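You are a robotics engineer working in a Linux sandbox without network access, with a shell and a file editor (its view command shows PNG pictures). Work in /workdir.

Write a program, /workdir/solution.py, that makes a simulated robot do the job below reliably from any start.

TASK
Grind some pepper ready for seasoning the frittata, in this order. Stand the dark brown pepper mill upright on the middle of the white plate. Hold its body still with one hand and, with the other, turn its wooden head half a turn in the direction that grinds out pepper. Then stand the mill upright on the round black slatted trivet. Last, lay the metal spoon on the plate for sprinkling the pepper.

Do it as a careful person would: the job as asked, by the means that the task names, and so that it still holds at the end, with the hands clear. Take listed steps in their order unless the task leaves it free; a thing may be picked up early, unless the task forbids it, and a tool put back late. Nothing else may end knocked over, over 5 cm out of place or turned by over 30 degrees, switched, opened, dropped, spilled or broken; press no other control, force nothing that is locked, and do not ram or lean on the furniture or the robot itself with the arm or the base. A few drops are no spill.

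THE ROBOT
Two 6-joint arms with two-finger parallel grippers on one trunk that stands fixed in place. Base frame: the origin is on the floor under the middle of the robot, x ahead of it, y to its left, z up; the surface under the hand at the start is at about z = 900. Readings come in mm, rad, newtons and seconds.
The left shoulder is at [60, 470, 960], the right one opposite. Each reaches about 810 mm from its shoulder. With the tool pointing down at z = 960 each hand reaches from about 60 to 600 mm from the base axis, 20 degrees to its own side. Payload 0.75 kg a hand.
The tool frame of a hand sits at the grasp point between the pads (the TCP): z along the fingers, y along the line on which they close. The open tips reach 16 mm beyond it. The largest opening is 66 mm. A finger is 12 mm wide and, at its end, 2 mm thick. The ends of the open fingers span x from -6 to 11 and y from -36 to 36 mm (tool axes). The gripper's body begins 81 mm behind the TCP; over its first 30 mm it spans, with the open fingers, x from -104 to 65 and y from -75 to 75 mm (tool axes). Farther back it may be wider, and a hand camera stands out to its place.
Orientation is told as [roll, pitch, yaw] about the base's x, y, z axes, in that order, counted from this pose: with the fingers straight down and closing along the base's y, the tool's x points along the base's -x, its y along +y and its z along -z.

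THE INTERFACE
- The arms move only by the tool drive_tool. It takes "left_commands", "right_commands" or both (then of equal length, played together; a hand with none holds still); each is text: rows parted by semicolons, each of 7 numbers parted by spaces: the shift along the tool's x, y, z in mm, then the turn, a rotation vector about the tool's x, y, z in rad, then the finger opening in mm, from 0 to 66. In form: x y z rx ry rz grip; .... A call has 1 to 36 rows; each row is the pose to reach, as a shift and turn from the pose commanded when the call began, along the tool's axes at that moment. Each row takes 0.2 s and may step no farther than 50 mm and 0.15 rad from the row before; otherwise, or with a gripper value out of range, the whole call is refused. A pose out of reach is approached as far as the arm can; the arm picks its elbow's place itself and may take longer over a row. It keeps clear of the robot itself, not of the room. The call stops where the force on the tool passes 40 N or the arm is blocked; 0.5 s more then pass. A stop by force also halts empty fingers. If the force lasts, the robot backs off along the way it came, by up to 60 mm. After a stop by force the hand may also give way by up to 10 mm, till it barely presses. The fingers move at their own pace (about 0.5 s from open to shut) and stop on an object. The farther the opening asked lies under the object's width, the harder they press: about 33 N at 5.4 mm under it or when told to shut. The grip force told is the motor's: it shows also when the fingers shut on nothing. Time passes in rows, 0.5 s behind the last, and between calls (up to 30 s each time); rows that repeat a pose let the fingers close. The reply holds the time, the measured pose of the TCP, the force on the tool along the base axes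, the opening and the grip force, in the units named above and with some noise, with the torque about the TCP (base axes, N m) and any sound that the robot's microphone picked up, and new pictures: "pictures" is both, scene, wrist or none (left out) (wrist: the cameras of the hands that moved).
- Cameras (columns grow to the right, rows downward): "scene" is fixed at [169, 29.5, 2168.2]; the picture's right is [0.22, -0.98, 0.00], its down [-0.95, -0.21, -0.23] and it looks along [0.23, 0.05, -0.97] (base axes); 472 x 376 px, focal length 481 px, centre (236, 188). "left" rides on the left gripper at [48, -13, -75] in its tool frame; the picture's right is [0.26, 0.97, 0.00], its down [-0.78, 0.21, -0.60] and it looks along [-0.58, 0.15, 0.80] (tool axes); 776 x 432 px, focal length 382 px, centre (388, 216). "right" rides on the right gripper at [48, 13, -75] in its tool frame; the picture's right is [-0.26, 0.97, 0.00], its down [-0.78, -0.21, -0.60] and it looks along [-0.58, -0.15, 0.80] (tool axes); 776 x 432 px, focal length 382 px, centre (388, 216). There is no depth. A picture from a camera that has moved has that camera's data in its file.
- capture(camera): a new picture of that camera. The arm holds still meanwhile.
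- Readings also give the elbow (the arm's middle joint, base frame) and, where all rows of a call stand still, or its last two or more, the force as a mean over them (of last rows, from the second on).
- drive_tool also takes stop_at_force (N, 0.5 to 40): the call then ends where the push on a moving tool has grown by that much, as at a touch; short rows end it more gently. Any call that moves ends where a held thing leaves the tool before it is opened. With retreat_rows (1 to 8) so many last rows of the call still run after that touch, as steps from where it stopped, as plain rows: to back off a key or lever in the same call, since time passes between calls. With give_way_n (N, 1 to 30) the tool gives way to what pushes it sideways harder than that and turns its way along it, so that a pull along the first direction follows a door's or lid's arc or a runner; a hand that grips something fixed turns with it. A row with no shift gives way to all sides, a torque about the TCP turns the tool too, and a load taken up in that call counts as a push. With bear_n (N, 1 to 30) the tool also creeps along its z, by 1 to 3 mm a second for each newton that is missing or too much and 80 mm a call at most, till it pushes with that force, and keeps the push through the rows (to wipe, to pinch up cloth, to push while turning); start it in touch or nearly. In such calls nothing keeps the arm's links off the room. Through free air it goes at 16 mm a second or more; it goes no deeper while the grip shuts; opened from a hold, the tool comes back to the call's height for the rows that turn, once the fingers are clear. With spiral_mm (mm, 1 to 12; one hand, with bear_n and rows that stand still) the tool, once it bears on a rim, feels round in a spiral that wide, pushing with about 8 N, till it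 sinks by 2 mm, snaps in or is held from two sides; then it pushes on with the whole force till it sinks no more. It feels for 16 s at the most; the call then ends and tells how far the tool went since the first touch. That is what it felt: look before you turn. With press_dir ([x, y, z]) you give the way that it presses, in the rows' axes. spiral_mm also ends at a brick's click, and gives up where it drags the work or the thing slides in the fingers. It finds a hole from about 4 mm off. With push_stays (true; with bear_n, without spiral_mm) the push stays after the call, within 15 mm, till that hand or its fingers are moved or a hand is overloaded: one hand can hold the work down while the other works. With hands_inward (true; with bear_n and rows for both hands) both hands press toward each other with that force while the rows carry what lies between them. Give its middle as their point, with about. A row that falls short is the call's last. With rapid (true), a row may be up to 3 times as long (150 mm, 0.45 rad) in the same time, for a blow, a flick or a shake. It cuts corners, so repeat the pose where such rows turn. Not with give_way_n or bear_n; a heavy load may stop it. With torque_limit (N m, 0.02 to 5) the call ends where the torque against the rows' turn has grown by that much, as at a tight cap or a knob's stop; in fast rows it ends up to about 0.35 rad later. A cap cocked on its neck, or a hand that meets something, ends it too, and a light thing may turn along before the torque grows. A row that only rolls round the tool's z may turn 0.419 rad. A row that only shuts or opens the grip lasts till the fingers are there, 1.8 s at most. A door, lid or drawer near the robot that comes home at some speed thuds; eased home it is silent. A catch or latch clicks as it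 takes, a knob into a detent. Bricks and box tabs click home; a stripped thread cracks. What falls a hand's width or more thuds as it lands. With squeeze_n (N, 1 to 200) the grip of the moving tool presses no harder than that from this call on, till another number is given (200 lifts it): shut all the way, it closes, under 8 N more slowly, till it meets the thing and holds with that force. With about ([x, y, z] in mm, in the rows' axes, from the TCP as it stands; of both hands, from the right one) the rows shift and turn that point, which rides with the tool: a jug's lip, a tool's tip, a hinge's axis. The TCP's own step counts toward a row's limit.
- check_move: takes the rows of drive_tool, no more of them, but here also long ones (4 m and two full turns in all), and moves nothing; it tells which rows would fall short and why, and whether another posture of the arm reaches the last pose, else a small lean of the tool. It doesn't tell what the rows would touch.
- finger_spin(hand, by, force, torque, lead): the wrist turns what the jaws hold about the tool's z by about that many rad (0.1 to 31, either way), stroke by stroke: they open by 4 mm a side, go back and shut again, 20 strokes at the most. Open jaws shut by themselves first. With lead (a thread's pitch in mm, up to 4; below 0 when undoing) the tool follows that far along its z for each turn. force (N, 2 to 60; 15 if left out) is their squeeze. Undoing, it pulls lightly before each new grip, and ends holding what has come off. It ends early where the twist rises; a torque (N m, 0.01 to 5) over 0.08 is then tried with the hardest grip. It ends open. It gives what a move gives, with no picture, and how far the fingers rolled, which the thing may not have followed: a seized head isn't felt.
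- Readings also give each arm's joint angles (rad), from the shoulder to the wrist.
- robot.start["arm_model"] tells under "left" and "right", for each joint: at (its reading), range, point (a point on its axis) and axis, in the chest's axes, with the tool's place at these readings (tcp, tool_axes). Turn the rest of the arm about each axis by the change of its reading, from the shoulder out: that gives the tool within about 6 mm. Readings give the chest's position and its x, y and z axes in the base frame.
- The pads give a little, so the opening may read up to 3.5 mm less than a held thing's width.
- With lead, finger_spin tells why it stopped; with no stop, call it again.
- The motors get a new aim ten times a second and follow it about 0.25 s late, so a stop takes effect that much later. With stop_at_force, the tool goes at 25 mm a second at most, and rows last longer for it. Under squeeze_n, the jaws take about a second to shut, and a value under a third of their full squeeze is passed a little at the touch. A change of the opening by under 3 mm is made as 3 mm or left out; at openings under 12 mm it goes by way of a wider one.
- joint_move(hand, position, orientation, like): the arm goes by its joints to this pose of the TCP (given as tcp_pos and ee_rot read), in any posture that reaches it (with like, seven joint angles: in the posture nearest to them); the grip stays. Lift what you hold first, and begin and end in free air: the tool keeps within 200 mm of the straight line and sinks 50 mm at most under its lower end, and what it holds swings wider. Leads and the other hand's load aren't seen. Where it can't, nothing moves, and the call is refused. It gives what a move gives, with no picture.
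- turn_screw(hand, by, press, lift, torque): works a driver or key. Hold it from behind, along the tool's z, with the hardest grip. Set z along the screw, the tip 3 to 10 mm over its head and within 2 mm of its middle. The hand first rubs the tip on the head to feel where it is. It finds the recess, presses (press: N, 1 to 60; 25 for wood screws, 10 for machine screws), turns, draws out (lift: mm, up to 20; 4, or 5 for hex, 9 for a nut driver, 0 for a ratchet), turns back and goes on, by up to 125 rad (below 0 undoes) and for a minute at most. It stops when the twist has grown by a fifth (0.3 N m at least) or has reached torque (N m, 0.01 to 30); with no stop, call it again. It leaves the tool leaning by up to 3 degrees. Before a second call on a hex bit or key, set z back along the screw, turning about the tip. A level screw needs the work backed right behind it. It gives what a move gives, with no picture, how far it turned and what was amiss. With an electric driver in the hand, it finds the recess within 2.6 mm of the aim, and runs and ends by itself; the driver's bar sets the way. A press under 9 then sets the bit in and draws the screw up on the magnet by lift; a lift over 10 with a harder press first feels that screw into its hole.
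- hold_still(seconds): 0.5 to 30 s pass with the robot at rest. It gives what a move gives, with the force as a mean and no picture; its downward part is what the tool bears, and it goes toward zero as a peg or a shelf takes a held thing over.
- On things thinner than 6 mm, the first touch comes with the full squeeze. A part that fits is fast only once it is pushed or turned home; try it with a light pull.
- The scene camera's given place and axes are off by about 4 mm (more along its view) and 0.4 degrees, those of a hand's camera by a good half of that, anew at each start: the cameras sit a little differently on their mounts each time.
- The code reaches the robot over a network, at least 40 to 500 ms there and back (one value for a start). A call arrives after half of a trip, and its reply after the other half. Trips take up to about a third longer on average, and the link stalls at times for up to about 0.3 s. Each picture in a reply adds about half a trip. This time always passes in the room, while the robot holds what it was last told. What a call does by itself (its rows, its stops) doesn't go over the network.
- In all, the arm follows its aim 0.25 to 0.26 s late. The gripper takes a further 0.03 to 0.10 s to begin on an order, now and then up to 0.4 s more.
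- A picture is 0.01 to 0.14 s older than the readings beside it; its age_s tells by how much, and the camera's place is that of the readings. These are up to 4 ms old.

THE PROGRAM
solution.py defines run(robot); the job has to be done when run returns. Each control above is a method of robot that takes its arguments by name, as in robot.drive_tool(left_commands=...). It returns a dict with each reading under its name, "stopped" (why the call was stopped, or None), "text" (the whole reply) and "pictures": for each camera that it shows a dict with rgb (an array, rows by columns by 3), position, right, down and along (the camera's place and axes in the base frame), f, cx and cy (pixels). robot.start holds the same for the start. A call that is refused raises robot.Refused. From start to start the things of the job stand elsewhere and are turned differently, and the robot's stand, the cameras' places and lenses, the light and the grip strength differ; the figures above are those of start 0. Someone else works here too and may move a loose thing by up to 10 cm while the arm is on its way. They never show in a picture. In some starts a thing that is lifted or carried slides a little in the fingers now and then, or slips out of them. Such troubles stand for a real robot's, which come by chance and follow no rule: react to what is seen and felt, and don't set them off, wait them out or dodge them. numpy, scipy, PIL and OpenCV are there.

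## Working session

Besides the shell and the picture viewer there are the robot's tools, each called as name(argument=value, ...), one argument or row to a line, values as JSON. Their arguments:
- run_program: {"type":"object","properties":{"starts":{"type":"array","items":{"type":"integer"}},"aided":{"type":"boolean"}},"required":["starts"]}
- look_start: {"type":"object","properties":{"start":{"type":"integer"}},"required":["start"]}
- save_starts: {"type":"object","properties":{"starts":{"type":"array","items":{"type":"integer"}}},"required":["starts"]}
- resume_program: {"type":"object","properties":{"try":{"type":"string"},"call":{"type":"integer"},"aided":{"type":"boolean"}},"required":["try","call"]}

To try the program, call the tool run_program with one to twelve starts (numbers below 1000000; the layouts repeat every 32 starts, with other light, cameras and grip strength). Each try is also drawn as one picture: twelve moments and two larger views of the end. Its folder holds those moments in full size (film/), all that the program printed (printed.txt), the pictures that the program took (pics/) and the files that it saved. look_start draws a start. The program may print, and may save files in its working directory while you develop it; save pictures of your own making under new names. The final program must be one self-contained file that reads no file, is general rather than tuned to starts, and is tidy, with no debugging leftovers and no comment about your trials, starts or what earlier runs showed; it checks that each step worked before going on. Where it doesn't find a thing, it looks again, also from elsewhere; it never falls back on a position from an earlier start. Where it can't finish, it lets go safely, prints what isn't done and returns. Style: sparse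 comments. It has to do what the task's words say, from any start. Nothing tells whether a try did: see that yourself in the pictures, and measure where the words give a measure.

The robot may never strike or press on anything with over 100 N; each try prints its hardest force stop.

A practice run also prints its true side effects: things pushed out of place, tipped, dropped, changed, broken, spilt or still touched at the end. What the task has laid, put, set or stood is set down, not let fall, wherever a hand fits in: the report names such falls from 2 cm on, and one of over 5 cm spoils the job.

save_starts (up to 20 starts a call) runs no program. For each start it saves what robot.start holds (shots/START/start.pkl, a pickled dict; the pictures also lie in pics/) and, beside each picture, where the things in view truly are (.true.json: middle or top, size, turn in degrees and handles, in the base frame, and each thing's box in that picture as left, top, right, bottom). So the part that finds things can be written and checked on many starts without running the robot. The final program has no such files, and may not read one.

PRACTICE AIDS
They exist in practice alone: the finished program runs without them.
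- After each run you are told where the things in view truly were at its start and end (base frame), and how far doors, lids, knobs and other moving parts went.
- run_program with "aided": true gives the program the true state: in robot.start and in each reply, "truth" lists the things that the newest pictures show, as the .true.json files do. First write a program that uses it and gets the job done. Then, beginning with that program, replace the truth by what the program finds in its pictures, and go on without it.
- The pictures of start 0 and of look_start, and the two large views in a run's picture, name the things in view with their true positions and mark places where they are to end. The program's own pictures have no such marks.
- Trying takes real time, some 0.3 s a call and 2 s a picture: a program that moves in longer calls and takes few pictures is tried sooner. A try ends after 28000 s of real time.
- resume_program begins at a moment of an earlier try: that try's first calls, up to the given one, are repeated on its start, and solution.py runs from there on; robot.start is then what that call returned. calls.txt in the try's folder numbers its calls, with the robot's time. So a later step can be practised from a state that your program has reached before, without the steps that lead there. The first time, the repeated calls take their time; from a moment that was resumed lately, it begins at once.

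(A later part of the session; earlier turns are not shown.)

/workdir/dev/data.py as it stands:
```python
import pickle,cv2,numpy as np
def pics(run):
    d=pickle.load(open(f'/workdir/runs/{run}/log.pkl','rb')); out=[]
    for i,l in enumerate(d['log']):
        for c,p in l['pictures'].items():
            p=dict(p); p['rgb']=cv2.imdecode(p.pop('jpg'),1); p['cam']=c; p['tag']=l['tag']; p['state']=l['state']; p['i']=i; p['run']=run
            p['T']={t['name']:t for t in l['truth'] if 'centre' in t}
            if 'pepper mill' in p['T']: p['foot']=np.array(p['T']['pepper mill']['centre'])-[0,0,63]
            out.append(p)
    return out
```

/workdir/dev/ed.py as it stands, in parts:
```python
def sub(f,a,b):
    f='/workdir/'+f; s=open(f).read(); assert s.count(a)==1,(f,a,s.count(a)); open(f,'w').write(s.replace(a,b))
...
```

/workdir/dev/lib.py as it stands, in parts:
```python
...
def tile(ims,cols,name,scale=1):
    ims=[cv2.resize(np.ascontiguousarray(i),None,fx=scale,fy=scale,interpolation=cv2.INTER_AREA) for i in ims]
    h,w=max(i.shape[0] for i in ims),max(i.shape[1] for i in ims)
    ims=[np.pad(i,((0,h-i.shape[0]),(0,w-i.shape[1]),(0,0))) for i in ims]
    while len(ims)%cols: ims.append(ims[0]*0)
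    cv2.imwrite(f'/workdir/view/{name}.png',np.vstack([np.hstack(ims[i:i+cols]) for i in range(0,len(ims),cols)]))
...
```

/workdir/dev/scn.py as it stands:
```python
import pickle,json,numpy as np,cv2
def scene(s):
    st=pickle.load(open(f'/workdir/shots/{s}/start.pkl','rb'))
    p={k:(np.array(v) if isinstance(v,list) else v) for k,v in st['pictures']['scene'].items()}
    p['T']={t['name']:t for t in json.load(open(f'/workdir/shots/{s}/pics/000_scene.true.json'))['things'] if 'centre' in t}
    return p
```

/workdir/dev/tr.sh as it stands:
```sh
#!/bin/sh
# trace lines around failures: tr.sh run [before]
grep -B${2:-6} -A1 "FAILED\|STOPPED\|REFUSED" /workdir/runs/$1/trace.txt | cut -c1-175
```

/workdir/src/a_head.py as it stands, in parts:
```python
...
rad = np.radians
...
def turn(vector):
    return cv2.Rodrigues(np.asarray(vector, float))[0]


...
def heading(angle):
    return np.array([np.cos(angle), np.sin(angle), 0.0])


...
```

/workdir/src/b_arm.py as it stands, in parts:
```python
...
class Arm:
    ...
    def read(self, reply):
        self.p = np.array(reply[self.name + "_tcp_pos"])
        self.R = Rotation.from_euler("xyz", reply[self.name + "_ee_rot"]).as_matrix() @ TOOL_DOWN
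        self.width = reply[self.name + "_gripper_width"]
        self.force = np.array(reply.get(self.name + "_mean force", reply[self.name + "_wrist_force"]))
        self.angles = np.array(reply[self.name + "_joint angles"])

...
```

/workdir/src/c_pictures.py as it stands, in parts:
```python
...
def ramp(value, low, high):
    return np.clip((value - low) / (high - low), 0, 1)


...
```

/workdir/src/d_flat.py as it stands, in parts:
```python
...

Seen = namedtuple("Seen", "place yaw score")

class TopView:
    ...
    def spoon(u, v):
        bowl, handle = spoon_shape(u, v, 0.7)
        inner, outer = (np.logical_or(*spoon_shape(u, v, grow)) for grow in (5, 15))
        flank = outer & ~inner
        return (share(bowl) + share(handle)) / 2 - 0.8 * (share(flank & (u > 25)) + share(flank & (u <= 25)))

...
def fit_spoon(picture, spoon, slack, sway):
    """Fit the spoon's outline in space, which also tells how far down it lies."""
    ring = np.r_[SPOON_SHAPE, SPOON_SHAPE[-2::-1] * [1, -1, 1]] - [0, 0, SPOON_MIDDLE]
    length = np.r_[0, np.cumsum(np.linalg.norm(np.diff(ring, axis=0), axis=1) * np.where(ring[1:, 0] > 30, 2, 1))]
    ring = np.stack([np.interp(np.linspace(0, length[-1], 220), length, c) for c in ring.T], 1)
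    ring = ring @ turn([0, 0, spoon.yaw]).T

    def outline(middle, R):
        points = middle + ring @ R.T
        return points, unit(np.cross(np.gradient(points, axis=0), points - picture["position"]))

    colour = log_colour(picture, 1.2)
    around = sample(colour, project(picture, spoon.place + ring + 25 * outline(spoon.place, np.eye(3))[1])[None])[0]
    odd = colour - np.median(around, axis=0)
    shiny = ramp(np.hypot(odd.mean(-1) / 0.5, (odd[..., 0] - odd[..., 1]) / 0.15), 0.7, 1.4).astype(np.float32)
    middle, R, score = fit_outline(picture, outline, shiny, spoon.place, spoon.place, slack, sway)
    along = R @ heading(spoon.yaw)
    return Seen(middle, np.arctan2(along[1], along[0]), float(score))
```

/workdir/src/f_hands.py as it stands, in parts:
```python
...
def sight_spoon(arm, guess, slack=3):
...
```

```bash
cd /workdir && ls runs | tail -20; dev/tr.sh 023_start51 5 | tail -70; cat dev/lib.py; cat dev/t_spoon2.py
```

```text
021_start24
021_start25
021_start26
021_start27
021_start28
021_start29
021_start30
021_start31
022_start32
022_start35
022_start37
022_start41
022_start44
022_start51
023_start37
023_start38
023_start42
023_start44
023_start46
023_start51
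[15]    TRUE pepper mill [561.0, -135.0, 1024.0] tilt 1 yaw -89.0
[15]    TRUE pepper mill head [562.0, -135.0, 1113.0] now 0.0
[15] see_mill wrist 0.88 foot [ 563.3 -129.4  961.4] d [ 0.2  0.2 -0.6] axis [-2.9  1.4]
[15] feel_grasp waist [-0.1  0.3 -2. ] lean 61.3 side -0.1
[18] DROPPED mill 6 10 [ 453.7 -136.1 1042.2] 42.0
[18] FAILED dropped mill
[22] lower right True [ 453.3 -135.4 1042.3] F [-4. -3.  0.] z [1021.0, 1040.3, 1040.3, 1036.3, 1040.3, 1042.2, 1042.2, 1042.6, 1042.9, 1042.3]
--
[154] fit_spoon 0.82 [ 387.5 -436.3  906.7] d [ 1.7  0.9 -1.4] 48
[163] lower right True [ 392.1 -435.5  916.7] F [-0.  0.  7.] z [937.6, 934.5, 930.8, 927.4, 924.2, 920.8, 917.3, 916.8, 916.5, 916.7]
[164] grip right (14,) w 4.4 [ 391.8 -436.2  917. ]
[165] move right [ 391.8 -436.2  961. ] err [-1.   1.1 -0.3] [0.1 0.2 0.3] lean 10 st 0.60 w 4.2 F [  1.   0. -11.]
[168] DROPPED spoon 9 16 [ 388.6 -275.7  961.9] 0.0
[168] FAILED dropped spoon
[171] move right [ 382.5 -281.1  998.5] err [ 1.1  0.6 -1. ] [-0.2  0.4  0.2] lean 10 st 0.68 w 66.0 F [ -0.   1. -10.]
--
[179] fit_spoon 0.55 [ 377.8 -274.2  912.8] d [0.1 1.7 0.4] 81
[179] fit_spoon 0.58 [ 377.5 -271.8  918. ] d [-0.2  4.1  5.6] 80
[180] move right [ 377.8 -270.   944.9] err [-1.   0.4 -1.3] [-0.2  0.   0.3] lean 10 st 0.66 w 31.8 F [-12.  -8.  -2.]
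[181] fit_spoon 0.28 [ 378.2 -271.8  916.7] d [ 0.7 -0.  -1.2] 82
[181] fit_spoon 0.37 [ 379.  -268.   915.7] d [ 1.5  3.8 -2.3] 80
[181] FAILED the spoon is not where it was
[182] move right [ 374.7 -276.1  979.3] err [ 1.  -0.8  1.6] [-0.  -0.3 -0.2] lean 10 st 0.68 w 31.8 F [  0.   1. -10.]
--
[190] fit_spoon 0.57 [ 375.8 -280.   913.7] d [-0.8  2.6 -0.5] 80
[190] fit_spoon 0.58 [ 376.5 -273.1  918.2] d [-0.1  9.5  4. ] 80
[191] move right [ 376.8 -271.3  945.1] err [1.5 0.2 0.2] [ 0.1 -0.2  0.2] lean 10 st 0.65 w 34.0 F [-12.  -7.  -1.]
[192] fit_spoon 0.37 [ 378.2 -273.8  915. ] d [ 1.7 -0.8 -3.2] 81
[192] fit_spoon 0.30 [ 377.9 -271.3  917.1] d [ 1.4  1.8 -1.1] 83
[192] FAILED the spoon is not where it was
[193] move right [ 375.9 -277.8  981.1] err [-0.7 -1.5 -1.8] [-0.   0.2 -0.2] lean 10 st 0.68 w 31.0 F [ -0.   1. -10.]
--
[201] fit_spoon 0.54 [ 376.1 -275.7  915.3] d [-0.6  6.9  1.3] 80
[201] fit_spoon 0.55 [ 376.  -274.9  917.9] d [-0.7  7.6  3.9] 80
[202] move right [ 376.3 -273.2  944.8] err [1.4 1.1 2.2] [ 0.1 -0.5  0.3] lean 10 st 0.65 w 32.4 F [-12.  -7.  -1.]
[203] fit_spoon 0.27 [ 377.9 -273.6  919.1] d [1.9 1.3 1.2] 82
[203] fit_spoon 0.35 [ 375.6 -277.8  924. ] d [-0.3 -2.9  6.1] 85
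[203] FAILED the spoon is not where it was
[204] move right [ 375.1 -278.8  982.8] err [ 0.4 -1.6 -2.2] [-0.   0.4 -0. ] lean 10 st 0.67 w 32.4 F [ -0.   1. -10.]
--
[212] fit_spoon 0.55 [ 376.2 -277.   911.9] d [-0.9  3.5  0.8] 80
[213] move right [ 376.6 -275.   938.5] err [3.5 0.3 2.5] [ 0.2 -0.7  0. ] lean 10 st 0.65 w 33.8 F [-11.  -8.   1.]
[214]    TRUE dinner plate [385.0, -149.0, 912.0] tilt 0 yaw -90.0
[214] fit_spoon 0.37 [ 377.8 -273.2  914. ] d [1.5 3.6 2.5] 81
[214] fit_spoon 0.36 [ 375.9 -273.3  920.9] d [-0.4  3.5  9.4] 85
[214] FAILED the spoon is not where it was
[215] move right [ 377.3 -281.5  976.9] err [-1.  -0.4 -3. ] [-0.1  0.5  0.1] lean 10 st 0.67 w 30.8 F [ -0.   1. -10.]
import sys,glob,time; sys.path.insert(0,'/workdir/dev')
from scn import *
from data import *
exec(''.join(open(f).read() for f in sorted(glob.glob('/workdir/src/*.py'))))
np.set_printoptions(precision=1,suppress=True,linewidth=220)
def draw(p,m,col=(0,255,0),im=None):
    im=p['rgb'][...,::-1].copy() if im is None else im
    for q in project(p,mill_outline(p,m.foot,m.axis,200)[0]): cv2.circle(im,tuple(np.round(q).astype(int).tolist()),1,col,-1)
    return im
def tile(ims,cols,name,scale=1):
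    ims=[cv2.resize(np.ascontiguousarray(i),None,fx=scale,fy=scale,interpolation=cv2.INTER_AREA) for i in ims]
    h,w=max(i.shape[0] for i in ims),max(i.shape[1] for i in ims)
    ims=[np.pad(i,((0,h-i.shape[0]),(0,w-i.shape[1]),(0,0))) for i in ims]
    while len(ims)%cols: ims.append(ims[0]*0)
    cv2.imwrite(f'/workdir/view/{name}.png',np.vstack([np.hstack(ims[i:i+cols]) for i in range(0,len(ims),cols)]))
def draw_spoon(p,s,col=(0,255,0),im=None):
    im=p['rgb'][...,::-1].copy() if im is None else im
    ring=(np.r_[SPOON_SHAPE, SPOON_SHAPE[-2::-1] * [1, -1, 1]] - [0, 0, SPOON_MIDDLE])@turn([0,0,s.yaw]).T+s.place
    cv2.polylines(im,[np.round(project(p,ring)).astype(np.int32)],False,col,1)
    return im
exec(open('/workdir/dev/lib.py').read())
import pickle,re,multiprocessing as mp
def load(l,c):
    p=dict(l['pictures'][c]); p['rgb']=cv2.imdecode(p.pop('jpg'),1); return p
def one(d):
    L=pickle.load(open(d+'/log.pkl','rb'))['log']; T=open(d+'/trace.txt').read(); out=[]; before=None
    for i,l in enumerate(L):
        if 'scene' not in l['pictures'] or f'[{i+1}] see_spoon' not in T: continue
        t=[t for t in l['truth'] if t['name']=='spoon' and 'centre' in t]
        p=load(l,'scene'); pl=see_plate(p).place
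        if not t: continue
        t=t[0]; before=before or p
        S=[see_spoon(p,COUNTER+10),see_spoon(p,PLATE_WELL+14,pl,70),see_spoon(p,COUNTER+15,before=before)]
        out.append((d[14:],i+1,round(level_gap(np.array(t['centre']),pl)),before is p,[(round(s.score,2),round(level_gap(s.place,np.array(t['centre']))),round(abs(np.degrees(wrap(s.yaw-rad(t['yaw'])))))) for s in S]))
    return out
R=sum(mp.Pool(2).map(one,sorted(sum((glob.glob(f'/workdir/runs/{r}_*') for r in sys.argv[1:]),[]))),[])
for k in range(3): print(k,'true',sorted(r[4][k][0] for r in R if r[4][k][1]<25)[:9],'false',sorted(r[4][k][0] for r in R if r[4][k][1]>=25)[-6:])
for r in R:
    b=max(r[4])
    if b[0]<.5 or b[1]>22 or b[2]>8 or (45<r[2]<190): print(*r)
```

```bash
cd /workdir && dev/tr.sh 023_start42 5 | tail -70; ls runs/023_start42 runs/023_start42/pics | tail -50; cat dev/hook.py
```

```text
[15]    TRUE pepper mill head [562.0, 67.0, 1111.0] now 0.0
[15]    TRUE pepper mill nut [563.0, 67.0, 1143.0] now 0.0
[15] see_mill wrist 0.85 foot [564.3  70.7 960. ] d [ 0.6 -0.2  0.6] axis [ 0.4 -0.1]
[15] feel_grasp waist [-3.4  0.5  0.1] lean 60.7 side -0.2
[18] DROPPED mill 1 10 [ 543.9   69.1 1040.4] 41.8
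[18] FAILED dropped mill
[22] lower left True [ 544.3   67.9 1039.3] F [-6.  5.  0.] z [1021.1, 1037.1, 1037.1, 1033.3, 1039.6, 1040.4, 1040.4, 1040.2, 1039.6, 1039.3]
--
[161] fit_spoon 0.84 [ 377.  -218.2  905.5] d [ 0.3 -0.4 -0.9] -132
[168] lower right True [ 374.7 -222.8  917.6] F [-6. -3.  6.] z [932.1, 932.6, 932.6, 929.0, 925.5, 922.0, 918.5, 917.5, 917.4, 917.6]
[169] grip right (14,) w 5.7 [ 376.2 -224.6  917.4]
[170] move right [ 376.2 -224.6  961.4] err [-0.2  0.4 -0.3] [-0.1  0.1  0. ] lean 19 st 0.64 w 5.7 F [ -0.  -1. -10.]
[173] DROPPED spoon 8 15 [380.3 -84.8 958.1] 0.0
[173] FAILED dropped spoon
[176] move right [371.6 -97.4 995.3] err [ 0.8 -0.   0.9] [ 0.2  0.  -0.1] lean 19 st 0.79 w 66.0 F [-1. -0. -9.]
--
[188]    TRUE dinner plate [384.0, 51.0, 913.0] tilt 0 yaw -89.0
[188]    TRUE spoon [386.0, -81.0, 922.0] tilt 11 yaw -133.0
[188] fit_spoon 0.49 [389.2 -83.1 911.5] d [2.7 2.1 1.4] -132
[188] fit_spoon 0.53 [390.  -82.2 911.5] d [3.5 3.1 1.4] -131
[191] lower right True [384.8 -87.9 940.1] F [-6. -7.  3.] z [1033.2, 970.9, 970.9, 943.5, 943.5, 941.1, 941.1, 940.9, 940.4, 940.1]
[192] STOPPED drive_tool stopped in row 3 (right hand): the held thing left the tool; the commanded pose is now the measured one
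[193] grip right (14,) w 0.0 [383.7 -85.8 943.8]
[193] FAILED the fingers did not close on the spoon's handle
[195] move right [373.6 -98.  981.2] err [-0.3 -0.5  0.6] [ 0.  -0.1 -0. ] lean 21 st 0.77 w 65.6 F [-0. -2. -9.]
--
[199] see_spoon 0.59 [395.2 -74.9 915. ] 224
[200] move right [ 326.9 -140.9 1035. ] err [-0.9  1.1 -1.3] [-0.1 -0.1  0.3] lean 10 st 0.78 w 65.6 F [ -9. -12.  -6.]
[201] see_spoon 0.43 [399.2 -94.4 915. ] 212
[201] fit_spoon 0.42 [399.8 -94.2 916.5] d [0.5 0.2 1.5] -148
[201] fit_spoon 0.41 [401.2 -93.1 914.6] d [ 1.9  1.3 -0.4] -148
[201] FAILED the spoon is not where it was
[202] move right [ 320.3 -145.6 1070.2] err [ 0.6 -0.4 -0.1] [ 0.  -0.  -0.1] lean 10 st 0.81 w 65.6 F [-0. -1. -9.]
--
[206] see_spoon 0.59 [397.3 -72.4 915. ] 224
[207] move right [ 329.  -138.4 1035. ] err [ 0.3 -0.   0. ] [ 0.   0.1 -0.3] lean 10 st 0.79 w 65.6 F [ -9. -13.  -6.]
[208] see_spoon 0.44 [400.2 -94.9 915. ] 212
[208] fit_spoon 0.42 [400.1 -94.6 915.8] d [-0.1  0.3  0.8] -148
[208] fit_spoon 0.42 [400.2 -94.5 916.7] d [0.  0.4 1.7] -148
[208] FAILED the spoon is not where it was
[209] move right [ 323.7 -144.2 1071.5] err [-1.4 -1.1 -0.7] [-0.4  0.1  0. ] lean 10 st 0.81 w 65.6 F [ 0. -2. -9.]
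--
[222] see_spoon 0.33 [ 575.6 -528.1  910. ] 64
[223] move right [ 376.5  -96.7 1040. ] err [-0.1  0.9 -1.4] [-0.2  0.  -0.2] lean 10 st 0.91 w 65.6 F [-15. -17. -10.]
[224] see_spoon 0.29 [289.4 -40.3 920. ] 304
[224] fit_spoon 0.09 [283.1 -48.4 920.4] d [-6.3 -8.2  0.4] -56
[224] fit_spoon 0.09 [281.3 -45.3 921.2] d [-8.1 -5.1  1.2] -56
[224] FAILED the spoon is not where it was
[225] move right [ 378.6 -101.6 1073.8] err [ 0.5 -0.6 -0.2] [-0.  -0.3  0.1] lean 10 st 0.94 w 65.6 F [-18. -17. -12.]
155_left.json
155_left.png
158_left.json
158_left.png
161_left.json
161_left.png
162_scene.json
162_scene.png
176_left.json
176_left.png
177_scene.json
177_scene.png
182_scene.json
182_scene.png
184_right.json
184_right.png
186_right.json
186_right.png
188_right.json
188_right.png
190_right.json
190_right.png
212_scene.json
212_scene.png
214_right.json
214_right.png
216_right.json
216_right.png
218_right.json
218_right.png
220_right.json
220_right.png
232_scene.json
232_scene.png
234_right.json
234_right.png
239_scene.json
239_scene.png
241_right.json
241_right.png
246_scene.json
246_scene.png
249_scene.json
249_scene.png
252_left.json
252_left.png
254_left.json
254_left.png
258_right.json
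258_right.png


# ---- dev hooks
import pickle,traceback,builtins
np.set_printoptions(precision=1,suppress=True,linewidth=200)
LOG=[]; TXT=[]
def say(*a): TXT.append(f'[{len(LOG)}] '+' '.join(str(x) for x in a))
class Spy:
    def __init__(s,r): s._r=r; s.start=r.start; s.Refused=r.Refused; s.last={a:b for a,b in r.start.items() if a not in('pictures','truth')}; s.old=''
    def __getattr__(s,n):
        f=getattr(s._r,n)
        def g(**k):
            try: r=f(**k)
            except s._r.Refused as e: say('REFUSED',n,e); raise
            if 'clock' in r: s.last={a:b for a,b in r.items() if a not in('pictures','truth')}
            tr=[t for t in r.get('truth',[]) if any(x in t['name'] for x in('pepper','plate','spoon','trivet'))] if r.get('pictures') else []
            LOG.append(dict(call=n,k=k,tag='',state=s.last,truth=tr,pictures={c:dict({a:b for a,b in p.items() if a!='rgb'},jpg=cv2.imencode('.png',p['rgb'])[1]) for c,p in (r.get('pictures') or {}).items()}))
            if r.get('stopped'): say('STOPPED',n,r['stopped'])
            for key in r:
                if 'reach' in key or 'sound' in key or 'heard' in key: say('NOTE',key,r[key])
            for t in tr:
                key=t['name']+('c' if 'centre' in t else '')
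                v=str((t.get('centre'),t.get('tilt'),t.get('yaw'),t.get('now')))
                if 'centre' in t and OLD.get(key)!=v: OLD[key]=v; say('   TRUE',t['name'],t.get('centre'),*[f'{a} {t[a]}' for a in('tilt','yaw','now') if a in t])
            return r
        return g
OLD={}
def _wrap(name,fmt,owner=None):
    f=getattr(owner,name) if owner else globals()[name]
    def g(*a,**k):
        r=f(*a,**k); t=fmt(r,*a,**k)
        if t: say(name,t)
        return r
    setattr(owner,name,g) if owner else globals().__setitem__(name,g)
_wrap('see_mill',lambda r,p,foot,axis=UP,slack=10,sway=0,*a,**k: f"{'scene' if p['rgb'].shape[1]<500 else 'wrist'} {r.score:.2f} foot {r.foot} d {r.foot-foot} axis {np.degrees(r.axis[:2])}" if r.score>.3 or p['rgb'].shape[1]>500 else '')
for n in('see_plate','see_trivet','see_spoon'): _wrap(n,lambda r,*a,**k:f'{r.score:.2f} {r.place} {np.degrees(r.yaw):.0f}')
_wrap('move',lambda r,s,p,R,*a,**k:f'{s.name} {p} err {s.p-p} {np.degrees(rotvec(s.R@R.T))} lean {np.degrees(np.arccos(-R[2,2])):.0f} st {s.stretch(p,R):.2f} w {s.width} F {s.force.round()}',Arm)
_wrap('lower',lambda r,s,*a,**k:f'{s.name} {r} {s.p} F {s.force.round()} z '+str([l['state'][s.name+'_tcp_pos'][2] for l in LOG[-10:]]),Arm)
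_wrap('grip',lambda r,s,*a,**k:f'{s.name} {a} w {s.width} {s.p}',Arm)
_wrap('feel_grasp',lambda r,*a:f'waist {r.foot+WAIST*r.axis} lean {np.degrees(np.arctan2(-r.axis[0],-r.axis[2])):.1f} side {np.degrees(r.axis[1]):.1f}')
_wrap('fit_spoon',lambda r,p,g,*a:f'{r.score:.2f} {r.place} d {r.place-g.place} {np.degrees(r.yaw):.0f}')
_wrap('twist_head',lambda r,s,*a:f'{np.degrees(r):.1f} F {s.force.round()}')
_wrap('grind',lambda r,s:f'turned {np.degrees(s.turned):.1f}',Job)
_init=Failed.__init__
def _fi(s,*a): _init(s,*a); say('FAILED',*a)
Failed.__init__=_fi
_run=run
def run(robot):
    robot=Spy(robot)
    try: _run(robot)
    except Exception: say(traceback.format_exc()); print(traceback.format_exc()[-600:])
    finally:
        open('trace.txt','w').write('\n'.join(TXT)+'\n')
        pickle.dump(dict(start={a:b for a,b in robot.start.items() if a!='pictures'},log=LOG),open('log.pkl','wb'))
```

```bash
cd /workdir && cat > /tmp/v.py <<'E'
exec(open('/workdir/dev/lib.py').read())
import pickle
def load(l,c):
    p=dict(l['pictures'][c]); p['rgb']=cv2.imdecode(p.pop('jpg'),1); return p
ims=[]
for d,idx in (('023_start51',[176,178,180]),('023_start42',[185,187,200])):
    L=pickle.load(open('/workdir/runs/'+d+'/log.pkl','rb'))['log']
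    print([(i+1,list(l['pictures'])) for i,l in enumerate(L) if l['pictures'] and i>165])
    for i in idx:
        l=L[i]
        if 'right' in l['pictures']: ims.append(load(l,'right')['rgb'][...,::-1]); print(i,[t for t in l['truth'] if t['name']=='spoon'])
tile(ims,2,'rim')
E
python3 /tmp/v.py; grep -n "TRUE spoon\|see_spoon" runs/023_start51/trace.txt | head -20
```

```text
[(175, ['scene']), (177, ['right']), (179, ['right']), (181, ['right']), (186, ['scene']), (188, ['right']), (190, ['right']), (192, ['right']), (197, ['scene']), (199, ['right']), (201, ['right']), (203, ['right']), (208, ['scene']), (210, ['right']), (212, ['right']), (214, ['right'])]
176 [{'name': 'spoon', 'centre': [376.0, -275.0, 923.0], 'size': [189.0, 39.0, 18.0], 'yaw': 79.0, 'tilt': 8, 'foot_top_z': [902.0, 944.0], 'handles': [[371.0, -301.0, 925.0]]}]
178 [{'name': 'spoon', 'centre': [376.0, -275.0, 923.0], 'size': [189.0, 39.0, 18.0], 'yaw': 79.0, 'tilt': 8, 'foot_top_z': [902.0, 944.0], 'handles': [[371.0, -301.0, 925.0]]}]
180 [{'name': 'spoon', 'centre': [376.0, -275.0, 923.0], 'size': [189.0, 39.0, 18.0], 'yaw': 79.0, 'tilt': 8, 'foot_top_z': [902.0, 944.0], 'handles': [[371.0, -301.0, 925.0]]}]
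[(180, ['scene']), (182, ['right']), (184, ['right']), (186, ['right']), (188, ['right']), (199, ['scene']), (201, ['right']), (206, ['scene']), (208, ['right']), (213, ['scene']), (216, ['scene']), (219, ['left']), (221, ['left']), (224, ['right'])]
185 [{'name': 'spoon', 'centre': [384.0, -82.0, 922.0], 'size': [189.0, 39.0, 18.0], 'yaw': -133.0, 'tilt': 12, 'foot_top_z': [894.0, 951.0], 'handles': [[401.0, -63.0, 927.0]]}]
187 [{'name': 'spoon', 'centre': [386.0, -81.0, 922.0], 'size': [189.0, 39.0, 18.0], 'yaw': -133.0, 'tilt': 11, 'foot_top_z': [895.0, 949.0], 'handles': [[403.0, -62.0, 927.0]]}]
200 [{'name': 'spoon', 'centre': [390.0, -77.0, 922.0], 'size': [189.0, 39.0, 18.0], 'yaw': -136.0, 'tilt': 12, 'foot_top_z': [893.0, 952.0], 'handles': [[408.0, -59.0, 927.0]]}]
4:[3]    TRUE spoon [386.0, -437.0, 909.0] tilt 0 yaw 46.0
235:[148] see_spoon 0.24 [ 320.  -212.1  920. ] 288
236:[148] see_spoon 0.77 [ 387.6 -425.   910. ] 44
238:[150] see_spoon 0.77 [ 380.9 -443.9  910. ] 48
253:[175]    TRUE spoon [376.0, -275.0, 923.0] tilt 8 yaw 79.0
255:[175] see_spoon 0.43 [ 403.  -142.4  920. ] 256
256:[175] see_spoon 0.22 [ 387.1 -564.5  910. ] 188
257:[175] see_spoon 0.78 [ 376.8 -265.2  915. ] 80
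259:[177] see_spoon 0.27 [ 376.9 -284.8  915. ] 80
274:[186] see_spoon 0.43 [ 398.2 -141.1  920. ] 260
275:[186] see_spoon 0.22 [ 389.1 -565.7  910. ] 188
276:[186] see_spoon 0.78 [ 376.9 -265.2  915. ] 80
278:[188] see_spoon 0.26 [ 377.1 -284.9  915. ] 80
293:[197] see_spoon 0.43 [ 402.9 -142.6  920. ] 256
294:[197] see_spoon 0.22 [616.7 669.8 910. ] 156
295:[197] see_spoon 0.78 [ 376.8 -265.3  915. ] 80
297:[199] see_spoon 0.27 [ 376.8 -285.7  915. ] 80
312:[208] see_spoon 0.43 [ 403.  -142.6  920. ] 256
313:[208] see_spoon 0.25 [ 388.9 -565.3  910. ] 188
314:[208] see_spoon 0.77 [ 376.8 -265.2  915. ] 80
```

View /workdir/view/rim.png

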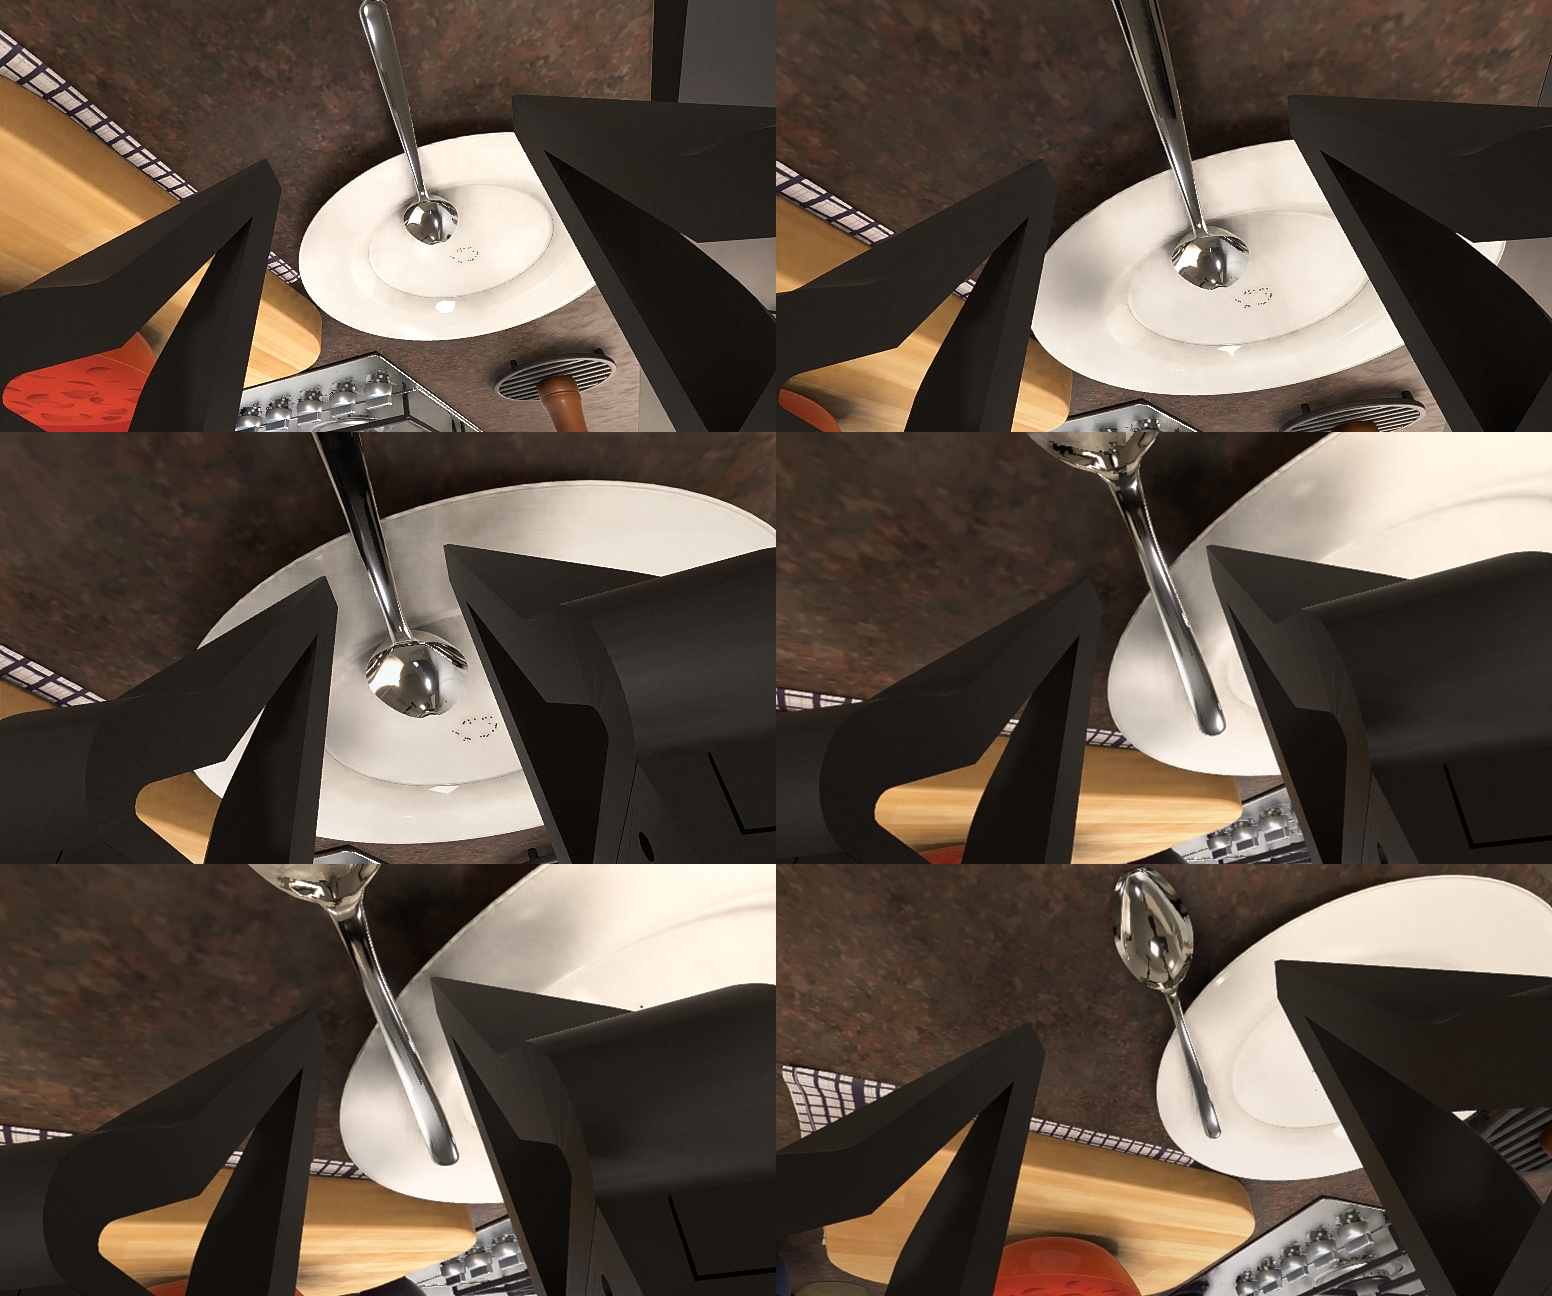

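```bash
cd /workdir && cat dev/ed.py && cp -r src /tmp/src_023 && cat > /tmp/e.py <<'E'
import sys; sys.path.insert(0,'/workdir/dev')
exec(open('/workdir/dev/ed.py').read())
sub('d_flat','Seen = namedtuple("Seen", "place yaw score")','Seen = namedtuple("Seen", "place yaw score pitch", defaults=(0.0, 0.0))')
sub('d_flat','ring = ring @ turn([0, 0, spoon.yaw]).T','lie = turn([0, 0, spoon.yaw]) @ turn([0, -spoon.pitch, 0])\n    ring = ring @ lie.T')
sub('d_flat','''    odd = colour - np.median(around, axis=0)
    shiny = ramp(np.hypot(odd.mean(-1) / 0.5, (odd[..., 0] - odd[..., 1]) / 0.15), 0.7, 1.4).astype(np.float32)
''','''    ground = cv2.medianBlur((colour * 45).astype(np.uint8), 151) / 45
    odd = colour - np.array([np.broadcast_to(np.median(around, axis=0), ground.shape), ground])
    shiny = ramp(np.hypot(odd.mean(-1) / 0.5, (odd[..., 0] - odd[..., 1]) / 0.15).min(0), 0.7, 1.4).astype(np.float32)
''')
sub('d_flat','''    along = R @ heading(spoon.yaw)
    return Seen(middle, np.arctan2(along[1], along[0]), float(score))''','''    x, y, z = R @ lie[:, 0]
    return Seen(middle, np.arctan2(y, x), float(score), np.arcsin(z))''')
E
python3 /tmp/e.py; cat > dev/t_rim.py <<'E'
exec(open('/workdir/dev/lib.py').read())
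import pickle,re,multiprocessing as mp
def load(l,c):
    p=dict(l['pictures'][c]); p['rgb']=cv2.imdecode(p.pop('jpg'),1); return p
class A:
    def __init__(s,p): s.p=p
    def look(s): return s.p
def one(d):
    L=pickle.load(open(d+'/log.pkl','rb'))['log']; T=open(d+'/trace.txt').read(); out=[]; ims=[]; g=None; n=0
    for i,l in enumerate(L):
        if 'scene' in l['pictures']:
            m=re.findall(rf'\[{i+1}\] see_spoon (\S+) \[(.*)\] (\S+)',T)
            if m: m=max(m); g=Seen(np.array(m[1].split(),float),rad(float(m[2])),0); n=0
        elif 'right' in l['pictures'] and f'[{i+1}] fit_spoon' in T and g:
            p=load(l,'right'); old=max(re.findall(rf'\[{i+1}\] fit_spoon (\S+)',T))
            t=[t for t in l['truth'] if t['name']=='spoon' and 'centre' in t]
            try:
                g=sight_spoon(A(p),g,[10,6,3][min(n,2)]); n+=1
                out.append(f'{old}>{g.score:.2f} {(g.place-t[0]["centre"]).round() if t else ""} p{np.degrees(g.pitch):.0f}')
            except Failed: out.append(f'{old}>FAIL'); g=None
            if n==1 or g is None: out[-1]='\n    '+out[-1]+(f' (tilt {t[0]["tilt"]})' if t else '')
    return d[14:]+' '+' | '.join(out)
for r in mp.Pool(2).map(one,sorted(sum((glob.glob(f'/workdir/runs/{r}*') for r in sys.argv[1:]),[]))): print(r)
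E
python3 dev/t_rim.py 023_ 022_
```

```text
def sub(f,a,b):
    f='/workdir/'+f; s=open(f).read(); assert s.count(a)==1,(f,a,s.count(a)); open(f,'w').write(s.replace(a,b))
def between(f,a,b,new):
    f='/workdir/'+f; s=open(f).read(); i=s.index(a); j=s.index(b,i) if b else len(s); open(f,'w').write(s[:i]+new+s[j:])Traceback (most recent call last):
  File "/tmp/e.py", line 3, in <module>
    sub('d_flat','Seen = namedtuple("Seen", "place yaw score")','Seen = namedtuple("Seen", "place yaw score pitch", defaults=(0.0, 0.0))')
    ~~~^^^^^^^^^^^^^^^^^^^^^^^^^^^^^^^^^^^^^^^^^^^^^^^^^^^^^^^^^^^^^^^^^^^^^^^^^^^^^^^^^^^^^^^^^^^^^^^^^^^^^^^^^^^^^^^^^^^^^^^^^^^^^^^^^^^
  File "<string>", line 2, in sub
FileNotFoundError: [Errno 2] No such file or directory: '/workdir/d_flat'
multiprocessing.pool.RemoteTraceback: 
"""
Traceback (most recent call last):
  File "/workdir/dev/t_rim.py", line 19, in one
    out.append(f'{old}>{g.score:.2f} {(g.place-t[0]["centre"]).round() if t else ""} p{np.degrees(g.pitch):.0f}')
                                                                                                  ^^^^^^^
AttributeError: 'Seen' object has no attribute 'pitch'
"""

The above exception was the direct cause of the following exception:

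Traceback (most recent call last):
  File "/workdir/dev/t_rim.py", line 23, in <module>
    for r in mp.Pool(2).map(one,sorted(sum((glob.glob(f'/workdir/runs/{r}*') for r in sys.argv[1:]),[]))): print(r)
             ~~~~~~~~~~~~~~^^^^^^^^^^^^^^^^^^^^^^^^^^^^^^^^^^^^^^^^^^^^^^^^^^^^^^^^^^^^^^^^^^^^^^^^^^^^^^
AttributeError: 'Seen' object has no attribute 'pitch'
```

```bash
cd /workdir && sed -i "s#sub('d_flat'#sub('src/d_flat.py'#" /tmp/e.py && python3 /tmp/e.py && python3 dev/t_rim.py 023_ 022_
```

```text
022_start32 
    0.83>0.84 [  2. -12.  -0.] p-2 (tilt 0) | 0.82>0.83 [ 0. -6.  0.] p-2 | 0.79>0.83 [ 0. -4.  0.] p0 | 
    0.67>0.70 [ 7. -5. -6.] p-3 (tilt 17) | 0.63>0.70 [ 7.  3. -7.] p-2 | 0.46>0.85 [ 2. -1. -1.] p-0
022_start35 
    0.73>0.75 [ 1.  6. 10.] p2 (tilt 0) | 0.78>0.81 [-0.  6.  9.] p1 | 0.78>0.85 [1. 6. 7.] p2 | 
    0.49>0.61 [ 16.  14. -17.] p4 (tilt 16) | 0.52>0.61 [ 21.  14. -21.] p2 | 0.58>0.65 [ 22.  16. -19.] p-1
022_start37 
    0.79>0.81 [10. -5.  7.] p-0 (tilt 0) | 0.77>0.78 [10. -2.  7.] p0 | 0.76>0.79 [ 5. -5.  4.] p-2 | 0.77>0.81 [ 5. -5.  2.] p-3 | 
    0.53>0.60 [  7.  -0. -11.] p11 (tilt 12) | 0.45>0.56 [ 5.  2. -4.] p7 | 
    0.53>0.60 [ 3. -2. -3.] p7 (tilt 12) | 0.44>0.55 [ 2.  0. -1.] p7 | 
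    0.46>0.63 [ 4. -2. -6.] p9 (tilt 12) | 0.37>0.52 [ 5.  2. -4.] p7 | 
    0.20>0.60 [ 3. -3. -5.] p10 (tilt 12)
022_start41 
    0.80>0.82 [-7. -9.  1.] p3 (tilt 0) | 0.68>0.72 [  2. -18.  -2.] p1 | 0.66>0.68 [  7. -14.  -2.] p1 | 0.69>0.70 [  7. -15.  -4.] p-0 | 
    0.76>0.80 [ -6. -12.  -2.] p4 (tilt 0) | 0.74>0.79 [  9. -19.  -4.] p2 | 0.80>0.83 [ 13. -12.  -4.] p1 | 0.80>0.82 [ 13. -12.  -4.] p1
022_start44 
    0.87>0.89 [1. 5. 6.] p-1 (tilt 0) | 0.84>0.87 [1. 1. 2.] p0 | 0.84>0.86 [-0. -0. -1.] p1 | 
    0.31>0.51 [-22.  11.  -1.] p12 (tilt 2) | 
    0.26>0.78 [3. 5. 4.] p3 (tilt 2) | 
    0.27>0.48 [-20.  13.  -5.] p8 (tilt 2)
022_start51 
023_start37 
    0.83>0.85 [10. -5.  8.] p-2 (tilt 0) | 0.76>0.80 [11. -2.  9.] p-3 | 0.76>0.79 [ 5. -5.  4.] p-3 | 0.77>0.82 [ 5. -5.  2.] p-3 | 
    0.61>0.54 [ 15.   3. -18.] p-1 (tilt 23) | 0.55>0.59 [ 13.   6. -17.] p2 | 0.71>0.74 [ 17.   3. -15.] p-1 | 0.76>0.78 [ 14.   2. -15.] p-4
023_start38 
    0.79>0.80 [ 2. -0.  1.] p1 (tilt 0) | 0.72>0.72 [ 6.  7. -4.] p0 | 0.84>0.86 [ 8.  4. -3.] p-1 | 0.76>0.81 [10.  7. -5.] p-1 | 0.78>0.84 [10.  6. -6.] p-1 | 
    0.64>0.70 [ 1. -1. -8.] p-0 (tilt 11) | 0.55>0.61 [ 2.  2. -5.] p-7 | 0.44>0.59 [ 7.  4. -6.] p-7
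023_start42 
    0.87>0.89 [ 3. -7.  0.] p1 (tilt 0) | 0.78>0.82 [-1. -2. -3.] p1 | 0.81>0.82 [ 3. -1. -3.] p-0 | 0.84>0.85 [ 3. -1. -3.] p-0 | 
    0.55>0.72 [ 4. -6. -7.] p-1 (tilt 12) | 0.53>0.69 [-1. -3. -6.] p-4 | 0.56>0.74 [ 2. -1. -4.] p-6 | 0.53>0.78 [ 2. -2. -6.] p-6 | 
    0.42>FAIL (tilt 12) | 
    0.42>FAIL (tilt 12) | 
    0.09>0.65 [16.  8. -5.] p-1 (tilt 12)
023_start44 
    0.88>0.88 [1. 4. 4.] p-0 (tilt 0) | 0.87>0.89 [ 1. -1.  1.] p0 | 0.84>0.87 [ 1. -2. -1.] p1 | 
    0.83>0.85 [-1.  5.  4.] p0 (tilt 4) | 0.80>0.84 [3. 1. 0.] p1 | 0.63>0.83 [ 1. -1. -1.] p2
023_start46 
    0.84>0.85 [4. 2. 8.] p0 (tilt 0) | 
    0.12>FAIL (tilt 13) | 
    0.67>0.67 [13.  5.  6.] p-0 (tilt 17) | 0.77>0.81 [8. 8. 1.] p0 | 0.80>0.81 [ 6.  7. -3.] p3 | 
    0.70>0.72 [12.  7.  6.] p1 (tilt 14) | 0.69>0.66 [ 7. 13. -5.] p2 | 0.64>0.71 [ 4. 12. -5.] p4 | 0.68>0.73 [ 2.  8. -1.] p3 | 
    0.70>0.74 [9. 5. 8.] p1 (tilt 14) | 0.72>0.71 [5. 8. 1.] p3 | 0.66>0.75 [ 2. 11. -3.] p3 | 0.70>0.76 [ 1.  8. -1.] p2
023_start51 
    0.86>0.88 [-2. -4.  2.] p-3 (tilt 0) | 0.79>0.83 [-1. -0. -0.] p-2 | 0.82>0.84 [ 1.  1. -2.] p0 | 
    0.62>0.73 [  0.  -8. -10.] p-2 (tilt 8) | 0.58>0.66 [  2.  -0. -10.] p-3 | 0.37>0.68 [ 2.  1. -9.] p-3 | 
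    0.64>0.76 [  1.  -2. -11.] p-4 (tilt 8) | 0.58>0.70 [ 1.  3. -6.] p-7 | 0.37>0.68 [ 2.  4. -6.] p-6 | 
    0.64>0.74 [  1.  -5. -12.] p-2 (tilt 8) | 0.55>0.67 [ 1.  4. -8.] p-6 | 0.35>0.67 [ 3.  4. -6.] p-6 | 
    0.63>0.73 [  1.  -5. -12.] p-2 (tilt 8) | 0.56>0.67 [ 1.  4. -7.] p-7 | 0.37>0.71 [ 2.  6. -6.] p-7
```

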